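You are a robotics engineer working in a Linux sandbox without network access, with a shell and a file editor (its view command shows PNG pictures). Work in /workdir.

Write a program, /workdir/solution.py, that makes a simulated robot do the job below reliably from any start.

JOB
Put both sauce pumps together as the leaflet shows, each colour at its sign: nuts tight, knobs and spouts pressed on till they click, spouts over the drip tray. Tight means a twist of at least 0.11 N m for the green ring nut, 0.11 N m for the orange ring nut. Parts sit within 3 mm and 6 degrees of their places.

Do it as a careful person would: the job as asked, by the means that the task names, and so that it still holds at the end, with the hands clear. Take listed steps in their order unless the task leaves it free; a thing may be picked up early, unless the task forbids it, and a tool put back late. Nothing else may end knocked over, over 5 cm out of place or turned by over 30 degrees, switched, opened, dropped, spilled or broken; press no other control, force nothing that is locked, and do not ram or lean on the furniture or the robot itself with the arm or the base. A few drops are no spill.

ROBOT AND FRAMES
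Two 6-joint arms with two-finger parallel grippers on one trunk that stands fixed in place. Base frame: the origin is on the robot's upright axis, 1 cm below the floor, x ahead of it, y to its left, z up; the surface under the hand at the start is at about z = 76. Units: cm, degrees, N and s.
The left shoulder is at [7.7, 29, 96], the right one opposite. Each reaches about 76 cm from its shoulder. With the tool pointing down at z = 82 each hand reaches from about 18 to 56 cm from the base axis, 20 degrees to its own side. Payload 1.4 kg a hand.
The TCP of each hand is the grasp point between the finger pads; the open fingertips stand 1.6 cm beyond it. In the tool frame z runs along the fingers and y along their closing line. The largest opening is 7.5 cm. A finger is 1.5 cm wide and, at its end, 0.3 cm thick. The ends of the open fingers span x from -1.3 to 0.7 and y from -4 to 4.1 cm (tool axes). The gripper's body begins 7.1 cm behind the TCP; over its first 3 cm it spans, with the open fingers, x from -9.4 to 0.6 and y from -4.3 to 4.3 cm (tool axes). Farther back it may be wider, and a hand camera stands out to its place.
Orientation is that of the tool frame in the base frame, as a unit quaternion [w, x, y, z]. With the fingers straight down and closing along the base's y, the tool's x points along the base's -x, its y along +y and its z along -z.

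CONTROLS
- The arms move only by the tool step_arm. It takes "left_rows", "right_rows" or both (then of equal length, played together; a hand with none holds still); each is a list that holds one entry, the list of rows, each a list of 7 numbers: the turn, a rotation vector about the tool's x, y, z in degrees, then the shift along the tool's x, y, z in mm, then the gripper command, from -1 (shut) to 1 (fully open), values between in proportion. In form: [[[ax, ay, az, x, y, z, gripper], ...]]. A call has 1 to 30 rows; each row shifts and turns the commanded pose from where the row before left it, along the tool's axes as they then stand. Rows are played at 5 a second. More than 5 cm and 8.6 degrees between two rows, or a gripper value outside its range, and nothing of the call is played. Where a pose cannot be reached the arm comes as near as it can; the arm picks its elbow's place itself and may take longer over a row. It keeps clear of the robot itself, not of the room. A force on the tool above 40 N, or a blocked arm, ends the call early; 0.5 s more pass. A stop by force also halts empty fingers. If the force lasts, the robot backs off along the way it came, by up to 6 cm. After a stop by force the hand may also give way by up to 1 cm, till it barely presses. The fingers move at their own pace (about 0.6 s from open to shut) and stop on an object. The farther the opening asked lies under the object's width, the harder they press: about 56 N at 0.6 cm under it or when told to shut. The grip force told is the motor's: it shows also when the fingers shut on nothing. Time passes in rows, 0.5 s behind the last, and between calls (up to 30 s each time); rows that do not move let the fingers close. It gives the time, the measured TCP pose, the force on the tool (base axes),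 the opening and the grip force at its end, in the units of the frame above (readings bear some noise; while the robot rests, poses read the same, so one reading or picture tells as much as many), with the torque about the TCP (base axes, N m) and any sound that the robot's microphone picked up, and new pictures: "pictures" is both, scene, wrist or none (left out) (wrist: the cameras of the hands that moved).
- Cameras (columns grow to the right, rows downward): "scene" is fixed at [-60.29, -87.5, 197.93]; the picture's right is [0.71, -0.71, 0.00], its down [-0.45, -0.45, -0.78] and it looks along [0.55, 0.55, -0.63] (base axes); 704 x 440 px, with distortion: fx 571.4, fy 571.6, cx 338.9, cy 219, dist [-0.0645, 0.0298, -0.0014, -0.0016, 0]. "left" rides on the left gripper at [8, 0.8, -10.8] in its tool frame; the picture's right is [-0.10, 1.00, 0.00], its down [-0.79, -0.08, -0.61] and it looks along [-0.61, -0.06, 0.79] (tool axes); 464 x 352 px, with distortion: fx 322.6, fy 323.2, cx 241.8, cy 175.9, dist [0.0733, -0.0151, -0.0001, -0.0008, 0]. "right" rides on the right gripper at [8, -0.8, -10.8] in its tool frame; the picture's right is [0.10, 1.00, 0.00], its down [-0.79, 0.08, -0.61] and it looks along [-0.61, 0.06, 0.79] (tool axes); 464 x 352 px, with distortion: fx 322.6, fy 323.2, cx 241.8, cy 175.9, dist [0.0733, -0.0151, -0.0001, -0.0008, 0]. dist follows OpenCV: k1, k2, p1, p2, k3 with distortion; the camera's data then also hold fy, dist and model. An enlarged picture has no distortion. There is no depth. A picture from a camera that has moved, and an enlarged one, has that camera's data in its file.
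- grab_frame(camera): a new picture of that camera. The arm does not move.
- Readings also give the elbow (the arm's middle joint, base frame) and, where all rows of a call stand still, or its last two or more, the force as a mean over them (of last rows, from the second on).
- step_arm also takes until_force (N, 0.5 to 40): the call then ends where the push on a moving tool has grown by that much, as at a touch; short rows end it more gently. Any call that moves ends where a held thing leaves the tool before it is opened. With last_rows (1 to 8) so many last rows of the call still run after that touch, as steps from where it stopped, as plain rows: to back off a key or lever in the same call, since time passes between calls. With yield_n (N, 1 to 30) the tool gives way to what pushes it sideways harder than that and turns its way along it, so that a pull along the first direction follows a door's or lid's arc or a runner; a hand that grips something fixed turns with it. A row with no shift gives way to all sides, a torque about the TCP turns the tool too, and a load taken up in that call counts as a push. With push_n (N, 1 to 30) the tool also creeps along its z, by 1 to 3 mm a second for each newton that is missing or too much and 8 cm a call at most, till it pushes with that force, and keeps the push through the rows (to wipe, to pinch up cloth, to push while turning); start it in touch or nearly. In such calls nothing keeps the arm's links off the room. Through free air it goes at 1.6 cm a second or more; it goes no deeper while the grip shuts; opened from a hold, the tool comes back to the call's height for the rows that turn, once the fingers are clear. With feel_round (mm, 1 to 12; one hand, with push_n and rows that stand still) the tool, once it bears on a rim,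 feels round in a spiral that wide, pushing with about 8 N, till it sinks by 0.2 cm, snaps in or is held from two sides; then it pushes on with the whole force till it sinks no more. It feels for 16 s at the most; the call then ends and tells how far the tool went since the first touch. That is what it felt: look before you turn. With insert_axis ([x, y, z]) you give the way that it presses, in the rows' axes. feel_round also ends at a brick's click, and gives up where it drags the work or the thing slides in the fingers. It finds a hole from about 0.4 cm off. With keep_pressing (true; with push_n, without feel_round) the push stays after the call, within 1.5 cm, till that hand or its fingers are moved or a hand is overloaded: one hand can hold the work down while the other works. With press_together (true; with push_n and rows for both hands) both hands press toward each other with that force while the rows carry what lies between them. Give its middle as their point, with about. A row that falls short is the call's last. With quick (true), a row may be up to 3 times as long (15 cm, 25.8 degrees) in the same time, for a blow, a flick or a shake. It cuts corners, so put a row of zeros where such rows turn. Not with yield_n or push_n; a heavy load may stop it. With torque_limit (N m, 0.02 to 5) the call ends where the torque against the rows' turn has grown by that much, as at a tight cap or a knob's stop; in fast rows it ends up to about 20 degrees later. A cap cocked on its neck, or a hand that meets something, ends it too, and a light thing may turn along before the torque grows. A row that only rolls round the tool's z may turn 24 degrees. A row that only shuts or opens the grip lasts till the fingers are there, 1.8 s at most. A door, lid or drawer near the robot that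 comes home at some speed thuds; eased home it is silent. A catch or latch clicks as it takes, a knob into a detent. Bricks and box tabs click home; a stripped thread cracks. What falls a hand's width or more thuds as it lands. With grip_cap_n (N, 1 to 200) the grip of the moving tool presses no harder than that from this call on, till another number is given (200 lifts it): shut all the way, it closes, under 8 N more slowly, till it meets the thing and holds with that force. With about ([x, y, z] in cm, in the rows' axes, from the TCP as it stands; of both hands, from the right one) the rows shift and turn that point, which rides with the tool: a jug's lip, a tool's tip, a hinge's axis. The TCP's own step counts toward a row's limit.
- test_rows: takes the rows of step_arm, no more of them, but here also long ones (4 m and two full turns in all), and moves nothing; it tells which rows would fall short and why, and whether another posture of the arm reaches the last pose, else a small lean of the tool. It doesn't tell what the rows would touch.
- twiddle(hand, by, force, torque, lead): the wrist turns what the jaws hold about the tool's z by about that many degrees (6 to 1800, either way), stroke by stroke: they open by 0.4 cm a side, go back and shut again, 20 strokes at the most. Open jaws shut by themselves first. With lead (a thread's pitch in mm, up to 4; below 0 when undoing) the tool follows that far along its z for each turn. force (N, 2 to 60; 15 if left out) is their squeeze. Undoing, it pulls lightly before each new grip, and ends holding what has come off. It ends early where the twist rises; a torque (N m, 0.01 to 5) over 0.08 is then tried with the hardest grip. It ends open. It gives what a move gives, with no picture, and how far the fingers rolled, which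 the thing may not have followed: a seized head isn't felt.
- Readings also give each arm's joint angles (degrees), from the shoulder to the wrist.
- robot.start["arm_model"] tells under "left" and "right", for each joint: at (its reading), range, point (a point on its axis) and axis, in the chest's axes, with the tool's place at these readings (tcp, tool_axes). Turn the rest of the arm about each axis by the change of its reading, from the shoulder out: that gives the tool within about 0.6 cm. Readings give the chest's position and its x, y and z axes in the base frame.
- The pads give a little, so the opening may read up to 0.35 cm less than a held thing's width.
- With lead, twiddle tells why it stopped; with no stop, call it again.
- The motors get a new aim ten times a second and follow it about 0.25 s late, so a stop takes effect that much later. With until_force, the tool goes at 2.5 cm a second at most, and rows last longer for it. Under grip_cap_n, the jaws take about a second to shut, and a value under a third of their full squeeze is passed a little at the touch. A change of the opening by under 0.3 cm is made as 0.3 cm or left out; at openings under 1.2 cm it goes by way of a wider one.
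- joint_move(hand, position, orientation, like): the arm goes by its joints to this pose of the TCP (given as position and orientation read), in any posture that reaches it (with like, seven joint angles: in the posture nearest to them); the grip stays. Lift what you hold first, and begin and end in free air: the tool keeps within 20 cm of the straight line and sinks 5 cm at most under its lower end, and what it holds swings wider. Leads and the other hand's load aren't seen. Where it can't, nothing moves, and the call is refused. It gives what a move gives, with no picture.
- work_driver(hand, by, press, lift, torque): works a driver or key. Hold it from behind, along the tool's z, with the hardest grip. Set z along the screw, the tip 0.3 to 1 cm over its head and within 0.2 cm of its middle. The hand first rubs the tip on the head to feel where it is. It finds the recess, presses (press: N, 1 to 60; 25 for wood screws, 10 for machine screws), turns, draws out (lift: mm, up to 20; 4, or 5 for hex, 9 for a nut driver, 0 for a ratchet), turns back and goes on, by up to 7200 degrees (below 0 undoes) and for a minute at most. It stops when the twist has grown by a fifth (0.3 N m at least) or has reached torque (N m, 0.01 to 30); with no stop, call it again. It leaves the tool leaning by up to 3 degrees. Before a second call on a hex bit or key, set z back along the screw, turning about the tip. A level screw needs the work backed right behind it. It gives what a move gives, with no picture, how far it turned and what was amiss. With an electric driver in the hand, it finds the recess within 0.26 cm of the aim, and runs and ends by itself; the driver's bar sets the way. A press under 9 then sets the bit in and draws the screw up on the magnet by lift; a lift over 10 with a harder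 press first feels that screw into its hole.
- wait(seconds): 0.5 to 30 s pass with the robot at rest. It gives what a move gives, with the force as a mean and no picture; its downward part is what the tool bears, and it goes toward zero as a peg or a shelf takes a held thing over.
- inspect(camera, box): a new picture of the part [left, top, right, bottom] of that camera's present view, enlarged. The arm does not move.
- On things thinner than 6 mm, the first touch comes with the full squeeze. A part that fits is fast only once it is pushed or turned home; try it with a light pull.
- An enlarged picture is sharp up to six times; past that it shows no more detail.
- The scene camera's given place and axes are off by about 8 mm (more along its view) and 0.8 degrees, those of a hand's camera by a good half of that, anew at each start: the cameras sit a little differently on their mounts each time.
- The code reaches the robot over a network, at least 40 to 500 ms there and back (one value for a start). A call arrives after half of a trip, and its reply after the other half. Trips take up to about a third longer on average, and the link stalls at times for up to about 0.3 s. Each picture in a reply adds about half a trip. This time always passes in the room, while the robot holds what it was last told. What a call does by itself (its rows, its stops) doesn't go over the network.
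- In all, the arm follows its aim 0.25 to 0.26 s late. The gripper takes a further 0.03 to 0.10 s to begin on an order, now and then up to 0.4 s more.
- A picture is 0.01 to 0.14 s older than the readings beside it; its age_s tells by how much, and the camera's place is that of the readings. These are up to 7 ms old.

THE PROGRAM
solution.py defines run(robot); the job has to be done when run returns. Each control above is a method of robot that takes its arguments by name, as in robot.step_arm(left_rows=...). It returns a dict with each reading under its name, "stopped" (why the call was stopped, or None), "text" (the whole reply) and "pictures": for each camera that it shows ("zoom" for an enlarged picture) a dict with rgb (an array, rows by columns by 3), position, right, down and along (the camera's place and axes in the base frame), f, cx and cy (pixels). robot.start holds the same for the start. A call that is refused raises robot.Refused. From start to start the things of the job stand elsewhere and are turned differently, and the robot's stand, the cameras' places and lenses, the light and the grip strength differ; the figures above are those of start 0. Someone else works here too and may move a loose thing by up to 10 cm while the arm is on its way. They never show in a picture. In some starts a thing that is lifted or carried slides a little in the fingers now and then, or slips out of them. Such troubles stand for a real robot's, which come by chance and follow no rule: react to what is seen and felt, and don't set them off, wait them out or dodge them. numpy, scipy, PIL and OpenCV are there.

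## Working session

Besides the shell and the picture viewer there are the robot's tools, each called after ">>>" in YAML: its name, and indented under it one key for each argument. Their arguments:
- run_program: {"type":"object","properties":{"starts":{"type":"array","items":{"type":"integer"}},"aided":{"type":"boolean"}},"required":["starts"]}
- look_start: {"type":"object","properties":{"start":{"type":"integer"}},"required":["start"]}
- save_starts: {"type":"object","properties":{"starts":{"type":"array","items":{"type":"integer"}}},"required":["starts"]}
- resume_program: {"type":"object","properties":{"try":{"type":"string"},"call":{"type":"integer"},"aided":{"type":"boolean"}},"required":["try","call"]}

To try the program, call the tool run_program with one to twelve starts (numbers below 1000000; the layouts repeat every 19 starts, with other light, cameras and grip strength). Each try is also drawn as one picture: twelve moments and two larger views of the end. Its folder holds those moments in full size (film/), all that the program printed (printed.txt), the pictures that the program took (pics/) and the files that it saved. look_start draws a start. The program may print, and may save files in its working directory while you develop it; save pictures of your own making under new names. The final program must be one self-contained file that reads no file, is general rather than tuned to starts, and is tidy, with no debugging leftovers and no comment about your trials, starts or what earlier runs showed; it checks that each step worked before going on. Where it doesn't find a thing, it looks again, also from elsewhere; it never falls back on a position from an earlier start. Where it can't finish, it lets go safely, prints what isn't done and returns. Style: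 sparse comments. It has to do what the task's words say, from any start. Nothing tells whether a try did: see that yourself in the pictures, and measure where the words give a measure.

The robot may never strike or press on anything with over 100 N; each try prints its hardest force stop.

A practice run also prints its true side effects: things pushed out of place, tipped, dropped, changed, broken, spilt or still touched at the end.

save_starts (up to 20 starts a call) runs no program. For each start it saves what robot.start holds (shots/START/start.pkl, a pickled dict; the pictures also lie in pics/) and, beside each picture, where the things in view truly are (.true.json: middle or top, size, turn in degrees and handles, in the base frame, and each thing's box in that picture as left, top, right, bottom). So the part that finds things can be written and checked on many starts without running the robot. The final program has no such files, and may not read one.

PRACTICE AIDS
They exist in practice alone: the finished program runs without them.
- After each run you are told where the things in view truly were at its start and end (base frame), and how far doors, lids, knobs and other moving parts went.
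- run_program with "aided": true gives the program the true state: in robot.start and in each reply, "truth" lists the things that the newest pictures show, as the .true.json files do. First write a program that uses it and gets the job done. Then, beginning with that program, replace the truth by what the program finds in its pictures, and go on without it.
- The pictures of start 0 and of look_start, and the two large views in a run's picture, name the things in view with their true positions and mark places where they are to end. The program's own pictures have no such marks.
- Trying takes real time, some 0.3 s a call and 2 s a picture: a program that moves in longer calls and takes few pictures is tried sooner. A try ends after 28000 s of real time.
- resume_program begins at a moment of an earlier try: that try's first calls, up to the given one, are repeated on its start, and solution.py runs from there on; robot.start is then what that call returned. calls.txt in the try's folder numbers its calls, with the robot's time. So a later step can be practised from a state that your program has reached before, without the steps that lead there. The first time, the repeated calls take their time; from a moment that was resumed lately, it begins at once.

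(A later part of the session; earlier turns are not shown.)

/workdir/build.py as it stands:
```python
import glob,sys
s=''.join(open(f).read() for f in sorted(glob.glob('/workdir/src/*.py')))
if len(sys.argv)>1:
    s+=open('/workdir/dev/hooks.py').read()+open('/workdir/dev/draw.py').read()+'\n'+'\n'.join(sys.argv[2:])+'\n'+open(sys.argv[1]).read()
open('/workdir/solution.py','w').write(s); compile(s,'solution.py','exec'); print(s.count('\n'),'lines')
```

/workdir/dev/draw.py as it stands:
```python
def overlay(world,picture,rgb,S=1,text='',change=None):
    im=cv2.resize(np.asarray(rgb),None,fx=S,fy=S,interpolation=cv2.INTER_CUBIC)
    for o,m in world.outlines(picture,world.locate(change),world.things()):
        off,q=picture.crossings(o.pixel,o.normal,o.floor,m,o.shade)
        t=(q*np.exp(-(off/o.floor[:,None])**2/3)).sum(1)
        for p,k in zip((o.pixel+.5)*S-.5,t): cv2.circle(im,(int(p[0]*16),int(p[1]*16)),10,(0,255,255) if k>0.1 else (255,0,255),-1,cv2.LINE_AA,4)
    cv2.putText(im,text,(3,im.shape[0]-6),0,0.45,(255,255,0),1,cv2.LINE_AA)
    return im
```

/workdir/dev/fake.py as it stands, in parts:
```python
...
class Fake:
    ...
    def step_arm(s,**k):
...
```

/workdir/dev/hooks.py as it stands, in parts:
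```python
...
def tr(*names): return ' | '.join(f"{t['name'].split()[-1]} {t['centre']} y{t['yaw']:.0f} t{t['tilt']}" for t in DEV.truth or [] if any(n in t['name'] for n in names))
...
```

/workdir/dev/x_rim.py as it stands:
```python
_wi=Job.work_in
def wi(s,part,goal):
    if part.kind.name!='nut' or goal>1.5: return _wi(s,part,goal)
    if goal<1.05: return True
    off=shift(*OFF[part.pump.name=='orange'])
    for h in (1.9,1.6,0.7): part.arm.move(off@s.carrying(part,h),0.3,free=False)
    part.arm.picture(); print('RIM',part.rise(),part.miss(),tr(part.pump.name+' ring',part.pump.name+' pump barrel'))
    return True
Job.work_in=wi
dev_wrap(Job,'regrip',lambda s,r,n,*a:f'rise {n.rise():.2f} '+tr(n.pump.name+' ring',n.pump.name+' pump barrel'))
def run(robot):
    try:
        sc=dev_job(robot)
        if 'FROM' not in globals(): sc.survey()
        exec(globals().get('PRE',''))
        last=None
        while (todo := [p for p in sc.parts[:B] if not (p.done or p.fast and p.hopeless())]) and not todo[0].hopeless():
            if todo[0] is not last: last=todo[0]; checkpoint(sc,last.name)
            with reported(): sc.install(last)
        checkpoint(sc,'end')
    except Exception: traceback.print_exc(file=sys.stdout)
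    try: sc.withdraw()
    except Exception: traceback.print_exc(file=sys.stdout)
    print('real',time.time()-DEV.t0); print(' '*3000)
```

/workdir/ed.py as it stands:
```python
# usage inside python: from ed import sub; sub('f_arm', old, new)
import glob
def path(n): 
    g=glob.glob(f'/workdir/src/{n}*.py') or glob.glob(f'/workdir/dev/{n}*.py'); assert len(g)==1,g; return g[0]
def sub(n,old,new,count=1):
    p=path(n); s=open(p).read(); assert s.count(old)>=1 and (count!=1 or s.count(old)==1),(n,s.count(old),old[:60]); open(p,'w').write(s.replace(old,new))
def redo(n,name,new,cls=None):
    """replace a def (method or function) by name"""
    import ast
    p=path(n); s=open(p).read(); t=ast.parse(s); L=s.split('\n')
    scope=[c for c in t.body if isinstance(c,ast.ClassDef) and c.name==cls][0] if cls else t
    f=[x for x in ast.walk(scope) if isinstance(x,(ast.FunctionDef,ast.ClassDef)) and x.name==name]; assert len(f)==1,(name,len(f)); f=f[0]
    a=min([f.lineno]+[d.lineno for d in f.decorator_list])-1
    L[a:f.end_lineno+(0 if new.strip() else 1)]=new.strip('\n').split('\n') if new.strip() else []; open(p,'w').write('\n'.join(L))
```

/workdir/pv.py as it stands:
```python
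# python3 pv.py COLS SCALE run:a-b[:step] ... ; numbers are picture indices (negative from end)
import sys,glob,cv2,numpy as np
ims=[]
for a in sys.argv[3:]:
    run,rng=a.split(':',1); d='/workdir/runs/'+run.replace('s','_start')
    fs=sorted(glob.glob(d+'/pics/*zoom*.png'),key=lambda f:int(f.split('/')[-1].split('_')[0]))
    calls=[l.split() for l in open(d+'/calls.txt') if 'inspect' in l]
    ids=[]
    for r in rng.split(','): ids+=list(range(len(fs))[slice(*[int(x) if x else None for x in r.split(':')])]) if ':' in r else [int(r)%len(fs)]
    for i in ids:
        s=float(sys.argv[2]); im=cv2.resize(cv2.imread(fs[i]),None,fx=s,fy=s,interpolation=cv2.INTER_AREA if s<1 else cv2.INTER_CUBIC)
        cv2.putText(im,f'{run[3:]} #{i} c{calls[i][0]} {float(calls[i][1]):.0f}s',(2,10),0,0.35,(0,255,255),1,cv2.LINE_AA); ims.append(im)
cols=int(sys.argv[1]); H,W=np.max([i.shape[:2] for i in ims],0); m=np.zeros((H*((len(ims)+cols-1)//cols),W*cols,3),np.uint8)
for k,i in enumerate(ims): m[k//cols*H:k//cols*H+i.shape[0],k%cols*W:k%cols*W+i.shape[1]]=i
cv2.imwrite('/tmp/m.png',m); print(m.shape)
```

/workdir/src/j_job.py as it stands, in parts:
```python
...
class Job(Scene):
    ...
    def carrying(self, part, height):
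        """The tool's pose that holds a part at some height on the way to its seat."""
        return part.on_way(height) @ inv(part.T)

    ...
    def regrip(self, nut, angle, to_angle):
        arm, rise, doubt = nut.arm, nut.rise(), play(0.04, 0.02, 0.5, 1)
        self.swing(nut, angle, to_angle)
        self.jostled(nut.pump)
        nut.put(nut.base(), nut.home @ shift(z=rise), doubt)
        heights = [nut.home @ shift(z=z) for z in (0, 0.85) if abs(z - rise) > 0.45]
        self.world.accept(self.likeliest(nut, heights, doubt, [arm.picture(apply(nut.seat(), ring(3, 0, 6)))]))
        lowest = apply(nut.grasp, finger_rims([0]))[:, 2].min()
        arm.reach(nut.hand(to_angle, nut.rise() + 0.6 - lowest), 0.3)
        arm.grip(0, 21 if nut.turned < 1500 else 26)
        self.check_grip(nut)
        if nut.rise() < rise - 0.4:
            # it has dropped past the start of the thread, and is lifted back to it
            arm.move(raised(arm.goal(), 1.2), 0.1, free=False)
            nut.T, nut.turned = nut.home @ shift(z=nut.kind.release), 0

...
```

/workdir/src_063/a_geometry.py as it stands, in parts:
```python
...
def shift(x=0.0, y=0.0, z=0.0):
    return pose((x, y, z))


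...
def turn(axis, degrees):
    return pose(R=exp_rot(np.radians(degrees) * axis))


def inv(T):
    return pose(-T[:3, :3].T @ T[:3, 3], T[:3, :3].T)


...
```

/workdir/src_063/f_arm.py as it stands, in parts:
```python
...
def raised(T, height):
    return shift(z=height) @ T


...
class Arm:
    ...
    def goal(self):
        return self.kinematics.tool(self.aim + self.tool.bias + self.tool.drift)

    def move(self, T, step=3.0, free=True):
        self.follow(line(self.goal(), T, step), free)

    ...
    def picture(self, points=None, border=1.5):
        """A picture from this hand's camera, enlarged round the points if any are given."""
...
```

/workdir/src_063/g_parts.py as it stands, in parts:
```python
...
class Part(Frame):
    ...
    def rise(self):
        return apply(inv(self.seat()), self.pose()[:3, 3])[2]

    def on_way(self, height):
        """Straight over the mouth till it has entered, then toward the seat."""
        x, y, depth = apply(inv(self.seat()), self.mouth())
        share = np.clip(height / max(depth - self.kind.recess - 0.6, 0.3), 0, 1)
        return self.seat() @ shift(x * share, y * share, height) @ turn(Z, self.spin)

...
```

```bash
cd /workdir; d=$(ls -td runs/* | head -1); echo $d; grep -E "RIM|^==|regrip|twist\[|Trouble|likeliest|Mz|crack|stopped" $d/printed.txt | cut -c1-170
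```

```text
runs/073_start57
== green nut @call 370 t=764 real=678
  likeliest[386] green nut score 0.64 proof 0.70 station 0.67
  likeliest[391] green nut score 0.66 proof 0.76 station 0.67
  likeliest[396] green nut score 0.64 proof 0.73 station 0.68
RIM 1.2835472572995599 0.42771597299481673 barrel [41.7, 7.1, 82.4] y-94 t0 | nut [42.0, 6.9, 88.1] y160 t0
  likeliest[405] green nut score 0.72 proof 0.78 station 0.77
  regrip[407] rise 0.94 barrel [41.2, 7.1, 82.4] y-93 t0 | nut [41.2, 7.1, 87.8] y162 t0
  twist[409] -72 False rise 0.82 nut [41.3, 7.1, 87.7] y10 t0
  likeliest[412] green nut score 0.73 proof 0.80 station 0.78
  regrip[414] rise 0.81 barrel [41.3, 7.1, 82.4] y-96 t0 | nut [41.3, 7.1, 87.7] y11 t0
  twist[416] -72 False rise 0.69 nut [41.3, 7.1, 87.6] y-142 t0
  likeliest[419] green nut score 0.72 proof 0.78 station 0.77
  regrip[421] rise 0.68 barrel [41.3, 7.1, 82.4] y-96 t0 | nut [41.3, 7.1, 87.5] y-142 t0
  twist[423] -72 False rise 0.56 nut [41.3, 7.1, 87.4] y67 t0
  likeliest[426] green nut score 0.72 proof 0.79 station 0.77
  regrip[428] rise 0.55 barrel [41.3, 7.1, 82.4] y-96 t0 | nut [41.3, 7.1, 87.4] y67 t0
  twist[430] -72 False rise 0.43 nut [41.3, 7.1, 87.3] y-85 t0
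  likeliest[433] green nut score 0.72 proof 0.79 station 0.79
  regrip[435] rise 0.42 barrel [41.4, 7.1, 82.4] y-96 t0 | nut [41.4, 7.1, 87.3] y-85 t0
  twist[437] -72 False rise 0.30 nut [41.4, 7.1, 87.2] y124 t0
  likeliest[440] green nut score 0.72 proof 0.80 station 0.77
  regrip[442] rise 0.29 barrel [41.3, 7.1, 82.4] y-96 t0 | nut [41.3, 7.1, 87.2] y124 t0
  twist[444] -72 False rise 0.17 nut [41.3, 7.2, 87.1] y-28 t0
  likeliest[447] green nut score 0.73 proof 0.81 station 0.78
  regrip[449] rise 0.16 barrel [41.3, 7.1, 82.4] y-96 t0 | nut [41.3, 7.1, 87.0] y-28 t0
  twist[460] -72 False rise 0.04 nut [41.3, 7.1, 86.9] y179 t0
  likeliest[463] green nut score 0.74 proof 0.82 station 0.79
  regrip[465] rise 0.04 barrel [41.3, 7.1, 82.4] y-96 t0 | nut [41.3, 7.1, 86.9] y180 t0
   Mz 0.21 0.05
   Mz 0.42 0.0
  twist[468] 48 True rise 0.01 nut [41.3, 6.9, 87.0] y158 t0
  likeliest[471] green nut score 0.74 proof 0.81 station 0.79
  regrip[473] rise 0.00 barrel [41.3, 7.0, 82.4] y-95 t0 | nut [41.3, 7.0, 86.9] y161 t0
   Mz 0.19 0.02
   Mz 0.43 0.01
  twist[476] 48 True rise 0.00 nut [41.3, 6.9, 87.0] y158 t0
  likeliest[482] green nut score 0.71 proof 0.79 station 0.68
== orange nut @call 482 t=995 real=1121
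  likeliest[500] orange nut score 0.63 proof 0.71 station 0.73
  likeliest[504] orange nut score 0.63 proof 0.70 station 0.74
  likeliest[507] orange nut score 0.64 proof 0.75 station 0.74
RIM 1.2124625033854812 0.4644356590648672 barrel [41.0, -2.7, 82.4] y-94 t0
  likeliest[516] orange nut score 0.60 proof 0.66 station 0.67
  regrip[518] rise 0.94 barrel [40.7, -2.7, 82.4] y-93 t0
  twist[520] -80 False rise 0.82 
  likeliest[523] orange nut score 0.66 proof 0.70 station 0.70
  regrip[525] rise 0.81 barrel [40.8, -2.7, 82.4] y-97 t0
  twist[527] -80 False rise 0.69 
  likeliest[530] orange nut score 0.64 proof 0.69 station 0.70
  regrip[532] rise 0.69 barrel [40.7, -2.8, 82.4] y-96 t0
  twist[534] -80 False rise 0.57 
  likeliest[537] orange nut score 0.66 proof 0.71 station 0.69
  regrip[539] rise 0.56 barrel [40.8, -2.8, 82.4] y-97 t0
  twist[541] -80 False rise 0.44 
  likeliest[544] orange nut score 0.64 proof 0.69 station 0.70
  regrip[546] rise 0.43 barrel [40.9, -2.8, 82.4] y-97 t0
  twist[548] -80 False rise 0.31 
  likeliest[551] orange nut score 0.64 proof 0.68 station 0.70
  regrip[553] rise 0.30 barrel [40.9, -2.8, 82.4] y-97 t0
  twist[555] -80 False rise 0.18 
  likeliest[558] orange nut score 0.63 proof 0.67 station 0.69
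  regrip[560] rise 0.17 barrel [40.9, -2.7, 82.4] y-96 t0
  twist[571] -80 False rise 0.05 
  likeliest[574] orange nut score 0.61 proof 0.66 station 0.68
  regrip[576] rise 0.05 barrel [40.9, -2.7, 82.4] y-96 t0
   Mz -0.04 0.25
   Mz -0.05 0.47
  twist[580] 24 True rise 0.01 
  likeliest[583] orange nut score 0.61 proof 0.67 station 0.69
  regrip[585] rise 0.01 barrel [40.8, -2.7, 82.4] y-97 t0
   Mz -0.02 0.34
  twist[587] 56 True rise 0.00 
  likeliest[593] orange nut score 0.62 proof 0.62 station 0.74
== end @call 593 t=1218 real=1597
```

```bash
cd /workdir && cat > solution.py <<'E'
import numpy as np
from scipy.spatial.transform import Rotation
def run(robot):
    r = robot.start
    w, x, y, z = r["right_orientation"]
    up = Rotation.from_quat([x, y, z, w]).as_matrix()[2]
    def show(tag, r):
        t = robot.grab_frame(camera="right")["truth"]
        print(tag, r["right_position"], r["right_wrist_force"], r["stopped"], [(a["name"][-6:], a["centre"], a["tilt"]) for a in t if "orange ring" in a["name"] or "orange pump barrel" in a["name"]])
    show("held", r)
    for mm in (4, 4, 4, -4, -4):
        show(mm, robot.step_arm(right_rows=[[[0, 0, 0, *(up * mm / 4), -1]] * 4]))
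    show("open", robot.step_arm(right_rows=[[[0, 0, 0, 0, 0, 0, 0.45]] * 4]))
    raise SystemExit("probe only")
E
```

```text
(no output)
```

>>> resume_program:
  try: "064_start93"
  call: 609
  aided: true

```text
start 93: the program crashed; ended at 1297 s after 13 calls; force stops 0; side effects: none; picture: runs/074_start93/film.png
truly, at the start (base frame, cm): sauce station middle [45.7, 7.3, 77.5], turned -84.0 degrees; sauce jar middle [56.5, 25.7, 79.9], turned -60.0 degrees; green jar lid middle [53.0, 37.2, 77.1], turned -83.0 degrees; green pump barrel middle [42.7, 23.3, 80.5], turned -83.0 degrees; valve ball middle [32.5, 19.6, 76.5], turned -30.0 degrees; pump spring middle [33.1, 27.1, 77.7], turned -83.0 degrees; green piston middle [41.8, 30.0, 79.9], turned -83.0 degrees; portion collar middle [32.4, 32.6, 76.5], turned -83.0 degrees; sauce jar middle [58.0, -8.8, 79.9], turned 91.0 degrees; orange jar lid middle [58.0, -19.8, 77.1], turned -84.0 degrees; orange pump barrel middle [46.8, -5.7, 80.5], turned -84.0 degrees; valve ball middle [34.8, -11.2, 76.5], turned -87.0 degrees; pump spring middle [36.4, -14.4, 77.7], turned -84.0 degrees; orange piston middle [45.5, -15.3, 79.9], turned -84.0 degrees; portion collar middle [36.9, -19.9, 76.5], turned -84.0 degrees; green ring nut middle [31.7, 38.5, 76.5], turned -83.0 degrees
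truly, at the end (base frame, cm): sauce station middle [45.7, 7.3, 77.5], turned -84.0 degrees; sauce jar middle [48.6, 12.4, 80.2], turned -85.0 degrees; green jar lid middle [48.6, 12.4, 85.2], turned -86.0 degrees; green pump barrel middle [50.8, 12.6, 82.3], turned -88.0 degrees; valve ball middle [50.8, 12.7, 78.8], turned -47.0 degrees; pump spring middle [50.8, 12.5, 81.8], turned -87.0 degrees; green piston middle [50.8, 12.6, 88.0], turned -118.0 degrees; portion collar middle [36.4, 24.4, 76.5], turned -81.0 degrees; sauce jar middle [49.5, 2.8, 80.2], turned 96.0 degrees; orange jar lid middle [49.5, 2.8, 85.2], turned -85.0 degrees; orange pump barrel middle [51.7, 2.9, 82.3], turned -86.0 degrees; orange piston middle [51.8, 3.0, 88.0], turned -74.0 degrees; portion collar middle [36.9, -19.9, 76.5], turned -84.0 degrees; green ring nut middle [50.8, 12.6, 86.8], turned -118.0 degrees; green pump knob middle [37.7, 34.8, 76.9], turned -83.0 degrees; green spout middle [40.4, 40.3, 78.9], turned -83.0 degrees
held [51.68, 3.45, 89.48] [1.4, 0.0, 2.3] None [('barrel', [51.7, 2.9, 82.3], 0)]
4 [51.67, 3.45, 89.5] [1.2, -0.2, 2.9] None [('barrel', [51.7, 2.9, 82.3], 0)]
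4 [51.63, 3.42, 89.52] [-1.1, -0.8, -0.8] None [('barrel', [51.7, 2.9, 82.3], 0)]
4 [51.59, 3.35, 89.85] [-1.5, -0.9, -0.6] None [('barrel', [51.7, 2.9, 82.3], 0)]
-4 [51.58, 3.38, 89.83] [0.9, 0.0, 0.6] None [('barrel', [51.7, 2.9, 82.3], 0)]
-4 [51.58, 3.41, 89.53] [1.4, 1.1, 0.6] None [('barrel', [51.7, 2.9, 82.3], 0)]
open [51.56, 3.43, 89.49] [-0.4, 0.5, 0.7] None [('barrel', [51.7, 2.9, 82.3], 0)]
probe only
```

```bash
cd /workdir && sed -i 's/for mm in (4, 4, 4, -4, -4):/for mm in (8, 4, 3, 3, 3, -5, -5, -4):/; s/^    raise SystemExit/    show("up", robot.step_arm(right_rows=[[[0, 0, 0, *(up * 6), 0.45]] * 6]))\n    raise SystemExit/' solution.py
```

```text
(no output)
```

>>> resume_program:
  try: "064_start93"
  call: 609
  aided: true

```text
start 93: the program crashed; ended at 1305 s after 21 calls; force stops 0; side effects: none; picture: runs/075_start93/film.png
truly, at the start (base frame, cm): sauce station middle [45.7, 7.3, 77.5], turned -84.0 degrees; sauce jar middle [56.5, 25.7, 79.9], turned -60.0 degrees; green jar lid middle [53.0, 37.2, 77.1], turned -83.0 degrees; green pump barrel middle [42.7, 23.3, 80.5], turned -83.0 degrees; valve ball middle [32.5, 19.6, 76.5], turned -30.0 degrees; pump spring middle [33.1, 27.1, 77.7], turned -83.0 degrees; green piston middle [41.8, 30.0, 79.9], turned -83.0 degrees; portion collar middle [32.4, 32.6, 76.5], turned -83.0 degrees; sauce jar middle [58.0, -8.8, 79.9], turned 91.0 degrees; orange jar lid middle [58.0, -19.8, 77.1], turned -84.0 degrees; orange pump barrel middle [46.8, -5.7, 80.5], turned -84.0 degrees; valve ball middle [34.8, -11.2, 76.5], turned -87.0 degrees; pump spring middle [36.4, -14.4, 77.7], turned -84.0 degrees; orange piston middle [45.5, -15.3, 79.9], turned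 -84.0 degrees; portion collar middle [36.9, -19.9, 76.5], turned -84.0 degrees; green ring nut middle [31.7, 38.5, 76.5], turned -83.0 degrees
truly, at the end (base frame, cm): sauce station middle [45.7, 7.3, 77.5], turned -84.0 degrees; sauce jar middle [48.6, 12.4, 80.2], turned -85.0 degrees; green jar lid middle [48.6, 12.4, 85.2], turned -86.0 degrees; green pump barrel middle [50.8, 12.6, 82.3], turned -88.0 degrees; green piston middle [50.8, 12.6, 88.0], turned -118.0 degrees; portion collar middle [36.4, 24.4, 76.5], turned -81.0 degrees; sauce jar middle [49.5, 2.8, 80.2], turned 96.0 degrees; orange jar lid middle [49.5, 2.7, 85.2], turned -84.0 degrees; orange pump barrel middle [51.7, 2.9, 82.3], turned -85.0 degrees; orange piston middle [51.7, 3.0, 88.0], turned -73.0 degrees; portion collar middle [36.9, -19.9, 76.5], turned -84.0 degrees; green ring nut middle [50.8, 12.6, 86.8], turned -118.0 degrees; green pump knob middle [37.7, 34.8, 76.9], turned -83.0 degrees; green spout middle [40.4, 40.3, 78.9], turned -83.0 degrees; orange ring nut middle [51.7, 2.9, 87.7], turned -118.0 degrees; orange pump knob middle [42.5, -20.8, 76.9], turned -84.0 degrees
held [51.68, 3.45, 89.48] [1.4, 0.0, 2.3] None [('barrel', [51.7, 2.9, 82.3], 0), ('ng nut', [51.8, 2.9, 86.8], 0)]
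8 [51.67, 3.44, 89.51] [-0.4, -0.9, 1.6] None [('barrel', [51.7, 2.9, 82.3], 0), ('ng nut', [51.8, 2.9, 86.8], 0)]
4 [51.6, 3.38, 89.82] [-1.9, -0.9, -0.2] None [('barrel', [51.7, 2.9, 82.3], 0), ('ng nut', [51.7, 2.8, 87.1], 0)]
3 [51.56, 3.36, 89.87] [-2.0, -1.2, -0.9] None [('barrel', [51.7, 2.9, 82.3], 0), ('ng nut', [51.7, 2.8, 87.2], 1)]
3 [51.56, 3.46, 90.41] [-1.1, 1.0, -1.8] None [('barrel', [51.7, 2.9, 82.5], 0), ('ng nut', [51.7, 2.9, 87.9], 0)]
3 [51.54, 3.44, 90.43] [-1.5, -0.6, -2.9] None [('barrel', [51.7, 2.9, 82.5], 0), ('ng nut', [51.7, 2.9, 87.9], 0)]
-5 [51.52, 3.45, 90.34] [2.2, 1.0, 0.1] None [('barrel', [51.6, 2.9, 82.4], 0), ('ng nut', [51.6, 2.9, 87.8], 0)]
-5 [51.52, 3.47, 90.28] [0.3, 0.7, 2.2] None [('barrel', [51.6, 2.9, 82.3], 0), ('ng nut', [51.6, 2.9, 87.8], 0)]
-4 [51.56, 3.51, 90.25] [2.4, 0.9, 6.6] None [('barrel', [51.7, 2.9, 82.3], 0), ('ng nut', [51.7, 2.9, 87.7], 0)]
open [51.55, 3.5, 90.24] [-0.1, -0.5, 0.4] None [('barrel', [51.7, 2.9, 82.3], 0), ('ng nut', [51.7, 2.9, 87.7], 0)]
up [51.56, 3.48, 93.62] [-4.2, -2.7, -0.6] None [('barrel', [51.7, 2.9, 82.3], 0), ('ng nut', [51.7, 2.9, 87.7], 0)]
probe only
```

```bash
cd /workdir && cat > e.py <<'E'
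from ed import *
sub('j_job','''            arm.move(raised(arm.goal(), 1.2), 0.1, free=False)
''','''            for height in (1.2, -0.6):
                arm.move(raised(arm.goal(), height), 0.1, free=False)
''')
sub('x_rim','''    for h in (1.9,1.6,0.7): part.arm.move(off@s.carrying(part,h),0.3,free=False)
''','''    sg=1 if part.pump.name=='green' else -1
    for h,a in ((2.4,0),(2.2,20),(1.2,20),(0.35,20),(0.1,10),(-0.1,0)):
        part.arm.move(part.on_way(h)@shift(z=0.8)@turn(Y,a*sg)@shift(z=-0.8)@inv(part.T),0.3,free=False)
        part.arm.picture(); print('RIM',h,a,part.rise(),part.arm.force,tr(part.pump.name+' ring'))
''')
E
python3 e.py; python3 build.py dev/x_rim.py 'A,B=0,14' 'FROM="063s57",370' 'OFF=(0,0),(0,0)'
```

```text
2350 lines
```

>>> resume_program:
  try: "063_start57"
  call: 370
  aided: true

```text
start 57: the program ran to its end; ended at 1239 s after 232 calls; force stops 0; side effects: none; picture: runs/076_start57/film.png
truly, at the start (base frame, cm): sauce station middle [35.5, 2.5, 77.5], turned -94.0 degrees; sauce jar middle [46.8, 19.9, 80.0], turned -92.0 degrees; green jar lid middle [47.1, 30.4, 77.1], turned -92.0 degrees; green pump barrel middle [34.7, 18.3, 80.6], turned -92.0 degrees; valve ball middle [27.9, 15.5, 76.5], turned 8.0 degrees; pump spring middle [25.9, 23.6, 77.7], turned -92.0 degrees; green piston middle [35.0, 25.1, 80.0], turned -92.0 degrees; portion collar middle [26.1, 29.1, 76.5], turned -92.0 degrees; sauce jar middle [45.6, -15.4, 80.0], turned -92.0 degrees; orange jar lid middle [45.2, -25.9, 77.1], turned -92.0 degrees; orange pump barrel middle [33.6, -13.0, 80.6], turned -92.0 degrees; valve ball middle [27.2, -11.5, 76.5], turned 23.0 degrees; pump spring middle [24.5, -17.7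, 77.7], turned -92.0 degrees; orange piston middle [33.4, -19.8, 80.0], turned -92.0 degrees; portion collar middle [24.3, -23.2, 76.5], turned -92.0 degrees; green ring nut middle [26.3, 35.1, 76.6], turned -92.0 degrees
truly, at the end (base frame, cm): sauce station middle [35.5, 2.5, 77.5], turned -94.0 degrees; sauce jar middle [39.2, 7.1, 80.3], turned -95.0 degrees; green jar lid middle [39.2, 7.1, 85.2], turned -95.0 degrees; green pump barrel middle [41.3, 6.9, 82.4], turned -97.0 degrees; green piston middle [41.3, 6.9, 88.1], turned -108.0 degrees; portion collar middle [26.1, 29.2, 76.5], turned -92.0 degrees; sauce jar middle [38.6, -2.5, 80.3], turned -95.0 degrees; orange jar lid middle [38.7, -2.5, 85.2], turned -95.0 degrees; orange pump barrel middle [40.9, -2.7, 82.4], turned -97.0 degrees; orange piston middle [40.8, -2.6, 88.1], turned -67.0 degrees; portion collar middle [24.3, -23.2, 76.5], turned -92.0 degrees; green ring nut middle [41.3, 6.9, 86.9], turned -175.0 degrees; green pump knob middle [31.6, 30.5, 77.0], turned -92.0 degrees; green spout middle [35.2, 35.5, 78.9], turned -92.0 degrees; orange ring nut middle [40.9, -2.7, 86.9], turned 23.0 degrees; orange pump knob middle [29.7, -24.9, 77.0], turned -92.0 degrees
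```

```bash
cd /workdir; d=$(ls -td runs/* | head -1); echo $d; grep -E "RIM|^==|regrip|twist\[|Trouble|Mz|crack|stopped" $d/printed.txt | cut -c1-170
```

```text
runs/076_start57
== green nut @call 370 t=764 real=0
RIM 2.4 0 2.499908091666825 [ 0.5 -1.   0.6] nut [41.7, 7.2, 89.3] y161 t0
RIM 2.2 20 2.3365263234504425 [-1.8  1.  -0.6] nut [41.8, 7.1, 89.0] y161 t20
RIM 1.2 20 1.9583950426096663 [ 0.5 -1.6  6.4] nut [41.8, 7.0, 88.6] y161 t21
RIM 0.35 20 1.897197220261944 [ 0.6 -2.9 10.6] nut [41.8, 7.0, 88.6] y160 t21
RIM 0.1 10 1.5757855802064853 [ 0.1 -1.1  6.5] nut [41.9, 7.1, 88.4] y161 t10
RIM -0.1 0 1.3242400012846929 [0.4 0.4 4.6] nut [42.0, 7.2, 88.1] y160 t1
RIM 1.3242400012846929 0.3103173326747911 barrel [41.7, 7.1, 82.4] y-94 t0 | nut [42.0, 7.2, 88.1] y160 t1
  regrip[411] rise 0.94 barrel [41.5, 7.1, 82.4] y-94 t0 | nut [41.5, 7.1, 87.8] y-171 t0
  twist[413] -72 False rise 0.82 nut [41.4, 7.2, 87.7] y36 t1
  regrip[419] rise 0.81 barrel [41.4, 7.1, 82.4] y-96 t0 | nut [41.4, 7.1, 87.7] y37 t0
  twist[421] -72 False rise 0.69 nut [41.5, 7.1, 87.6] y-114 t0
  regrip[426] rise 0.68 barrel [41.5, 7.1, 82.4] y-96 t0 | nut [41.5, 7.1, 87.5] y-114 t0
  twist[428] -72 False rise 0.56 nut [41.5, 7.1, 87.4] y94 t0
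  regrip[433] rise 0.55 barrel [41.5, 7.1, 82.4] y-96 t0 | nut [41.5, 7.1, 87.4] y95 t0
  twist[435] -72 False rise 0.43 nut [41.5, 7.1, 87.3] y-58 t0
  regrip[440] rise 0.42 barrel [41.5, 7.1, 82.4] y-96 t0 | nut [41.5, 7.2, 87.3] y-58 t0
  twist[442] -72 False rise 0.30 nut [41.5, 7.2, 87.2] y150 t0
  regrip[447] rise 0.29 barrel [41.5, 7.1, 82.4] y-96 t0 | nut [41.5, 7.1, 87.2] y150 t0
  twist[449] -72 False rise 0.17 nut [41.4, 7.2, 87.1] y-2 t1
  regrip[454] rise 0.16 barrel [41.4, 7.1, 82.4] y-95 t0 | nut [41.4, 7.1, 87.0] y-1 t0
  twist[465] -72 False rise 0.04 nut [41.4, 7.2, 86.9] y-153 t1
  regrip[470] rise 0.03 barrel [41.3, 7.1, 82.4] y-94 t0 | nut [41.3, 7.1, 86.9] y-151 t0
   Mz 0.23 -0.01
   Mz 0.47 0.02
  twist[473] 48 True rise 0.01 nut [41.3, 6.9, 86.9] y-175 t1
  regrip[478] rise 0.00 barrel [41.3, 6.9, 82.4] y-97 t0 | nut [41.3, 6.9, 86.9] y-174 t0
   Mz 0.23 0.01
   Mz 0.36 0.04
  twist[481] 48 True rise 0.00 nut [41.3, 6.9, 87.0] y-175 t0
== orange nut @call 487 t=997 real=581
RIM 2.4 0 2.537643285941826 [ 0.4 -0.5 -0.2] nut [40.9, -2.6, 89.4] y27 t1
RIM 2.2 20 2.5197377399792487 [ 1.5  1.  -0.2] nut [41.1, -2.8, 89.3] y26 t21
RIM 1.2 20 1.7296740270951148 [ 0.4 -0.4  0.9] nut [41.1, -2.8, 88.6] y26 t21
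RIM 0.35 20 0.5420854154747872 [-0.7  0.7  0.4] nut [41.1, -2.9, 87.4] y26 t21
RIM 0.1 10 0.3416330114615249 [-1.1 -1.7 -1.3] nut [41.1, -2.9, 87.2] y26 t11
RIM -0.1 0 0.11089690816325515 [-2.5 -0.8 -0.2] nut [41.1, -2.9, 86.9] y26 t1
RIM 0.11089690816325515 0.1217551553872163 barrel [41.0, -2.8, 82.4] y-94 t0 | nut [41.1, -2.9, 86.9] y26 t1
  regrip[532] rise 0.95 barrel [40.8, -2.8, 82.4] y-94 t0 | nut [40.9, -2.8, 87.8] y27 t0
  twist[534] -88 False rise 0.82 nut [40.9, -2.7, 87.7] y-133 t0
  regrip[540] rise 0.82 barrel [41.0, -2.6, 82.4] y-94 t0 | nut [41.0, -2.6, 87.7] y-130 t0
  twist[542] -88 False rise 0.69 nut [40.9, -2.7, 87.5] y71 t0
  regrip[547] rise 0.68 barrel [40.8, -2.8, 82.4] y-96 t0 | nut [40.8, -2.8, 87.5] y71 t0
  twist[549] -88 False rise 0.56 nut [40.9, -2.7, 87.4] y-90 t0
  regrip[554] rise 0.55 barrel [40.8, -2.8, 82.4] y-97 t0 | nut [40.8, -2.8, 87.4] y-89 t0
  twist[556] -88 False rise 0.42 nut [40.8, -2.7, 87.3] y112 t1
  regrip[561] rise 0.41 barrel [40.8, -2.8, 82.4] y-97 t0 | nut [40.8, -2.8, 87.3] y112 t0
  twist[563] -88 False rise 0.29 nut [40.8, -2.8, 87.2] y-48 t0
  regrip[568] rise 0.28 barrel [40.8, -2.8, 82.4] y-97 t0 | nut [40.8, -2.8, 87.1] y-48 t0
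  twist[570] -88 False rise 0.15 nut [40.8, -2.8, 87.0] y153 t0
  regrip[575] rise 0.14 barrel [40.8, -2.8, 82.4] y-97 t0 | nut [40.8, -2.8, 87.0] y153 t0
   Mz -0.03 0.24
   Mz -0.03 0.44
  twist[585] -72 True rise 0.03 nut [40.9, -2.8, 86.9] y23 t0
  regrip[591] rise 0.02 barrel [40.9, -2.7, 82.4] y-96 t0 | nut [40.9, -2.7, 86.9] y25 t0
   Mz -0.05 0.45
  twist[593] 56 True rise 0.01 nut [40.9, -2.7, 86.9] y23 t0
== end @call 599 t=1226 real=1110
```

```bash
cd /workdir && python3 build.py && sed -i 's/for i in ids:/for i in ids:/' pv.py && python3 pv.py 12 0.28 064s80:20:297:3 && cp /tmp/m.png /tmp/s80.png
```

```text
2210 lines
(792, 1560, 3)
```

View /tmp/s80.png

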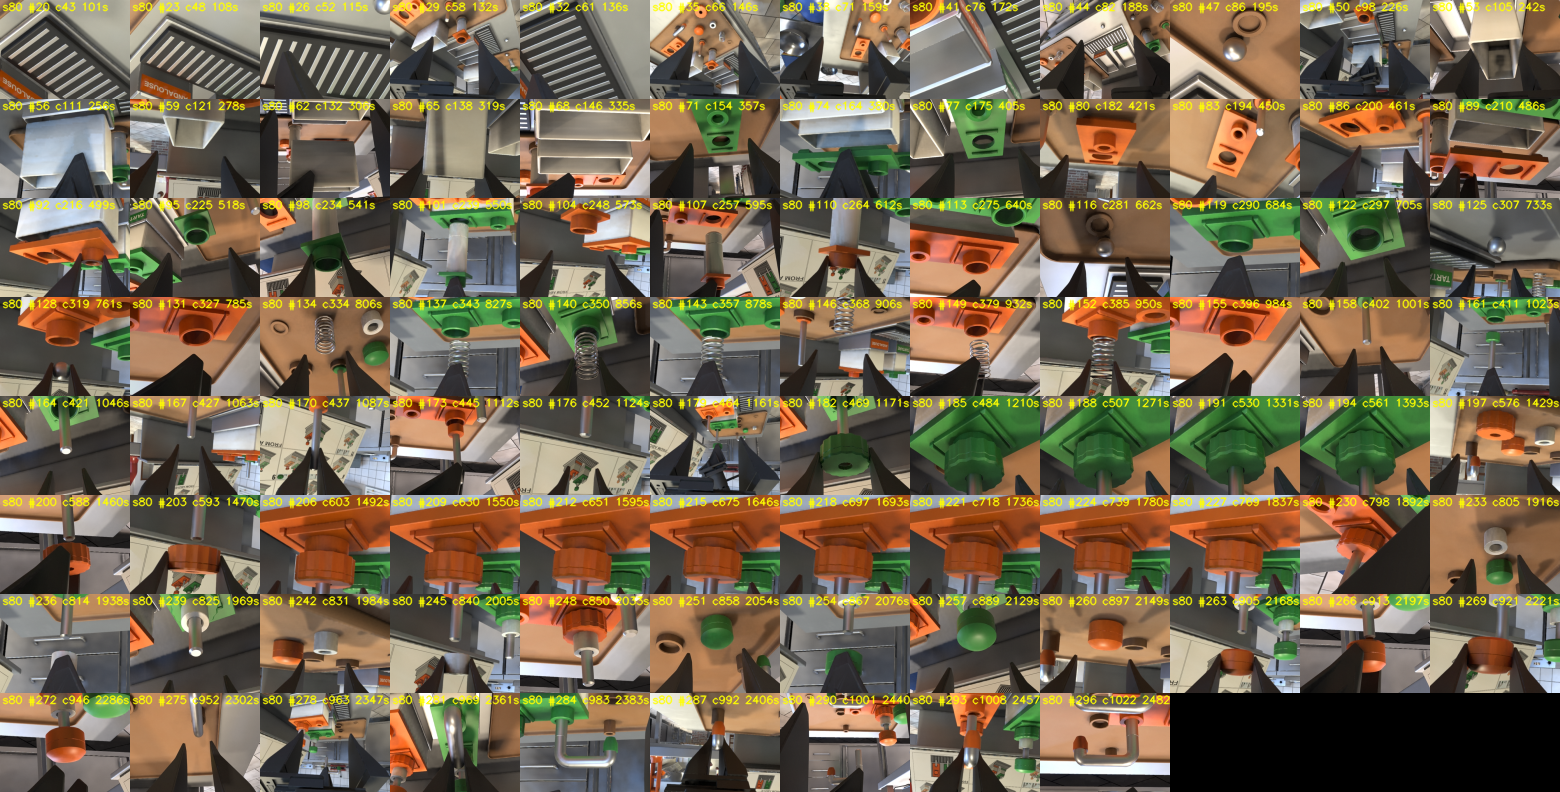

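```bash
cd /workdir && python3 build.py && cp -r src src_077 && cp solution.py solution_final_077.py && md5sum solution.py && diff solution_final_064.py solution.py
```

```text
2210 lines
f273467ba4a3a53b0e62b6d27082b0dc  solution.py
1969a1970,1971
>         if entered and kind.fixing == "screws" and part.rise() > last - 0.1:
>             self.work_in(part, last - 0.1)    # it may still rest on the barrel's rim
2026c2028
<         arm, rise = nut.arm, nut.rise()
---
>         arm, rise, doubt = nut.arm, nut.rise(), play(0.04, 0.02, 0.5, 1)
2029,2030c2031,2033
<         nut.put(nut.base(), nut.home @ shift(z=rise), play(0.04, 0.02, 0.5, 1))
<         self.look(arm, apply(nut.seat(), ring(3, 0, 6)))
---
>         nut.put(nut.base(), nut.home @ shift(z=rise), doubt)
>         heights = [nut.home @ shift(z=z) for z in (0, 0.85) if abs(z - rise) > 0.45]
>         self.world.accept(self.likeliest(nut, heights, doubt, [arm.picture(apply(nut.seat(), ring(3, 0, 6)))]))
2034a2038,2042
>         if nut.rise() < rise - 0.4:
>             # it has dropped past the start of the thread, and is lifted back to it
>             for height in (1.2, -0.6):
>                 arm.move(raised(arm.goal(), height), 0.1, free=False)
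>             nut.T, nut.turned = nut.home @ shift(z=nut.kind.release), 0
```

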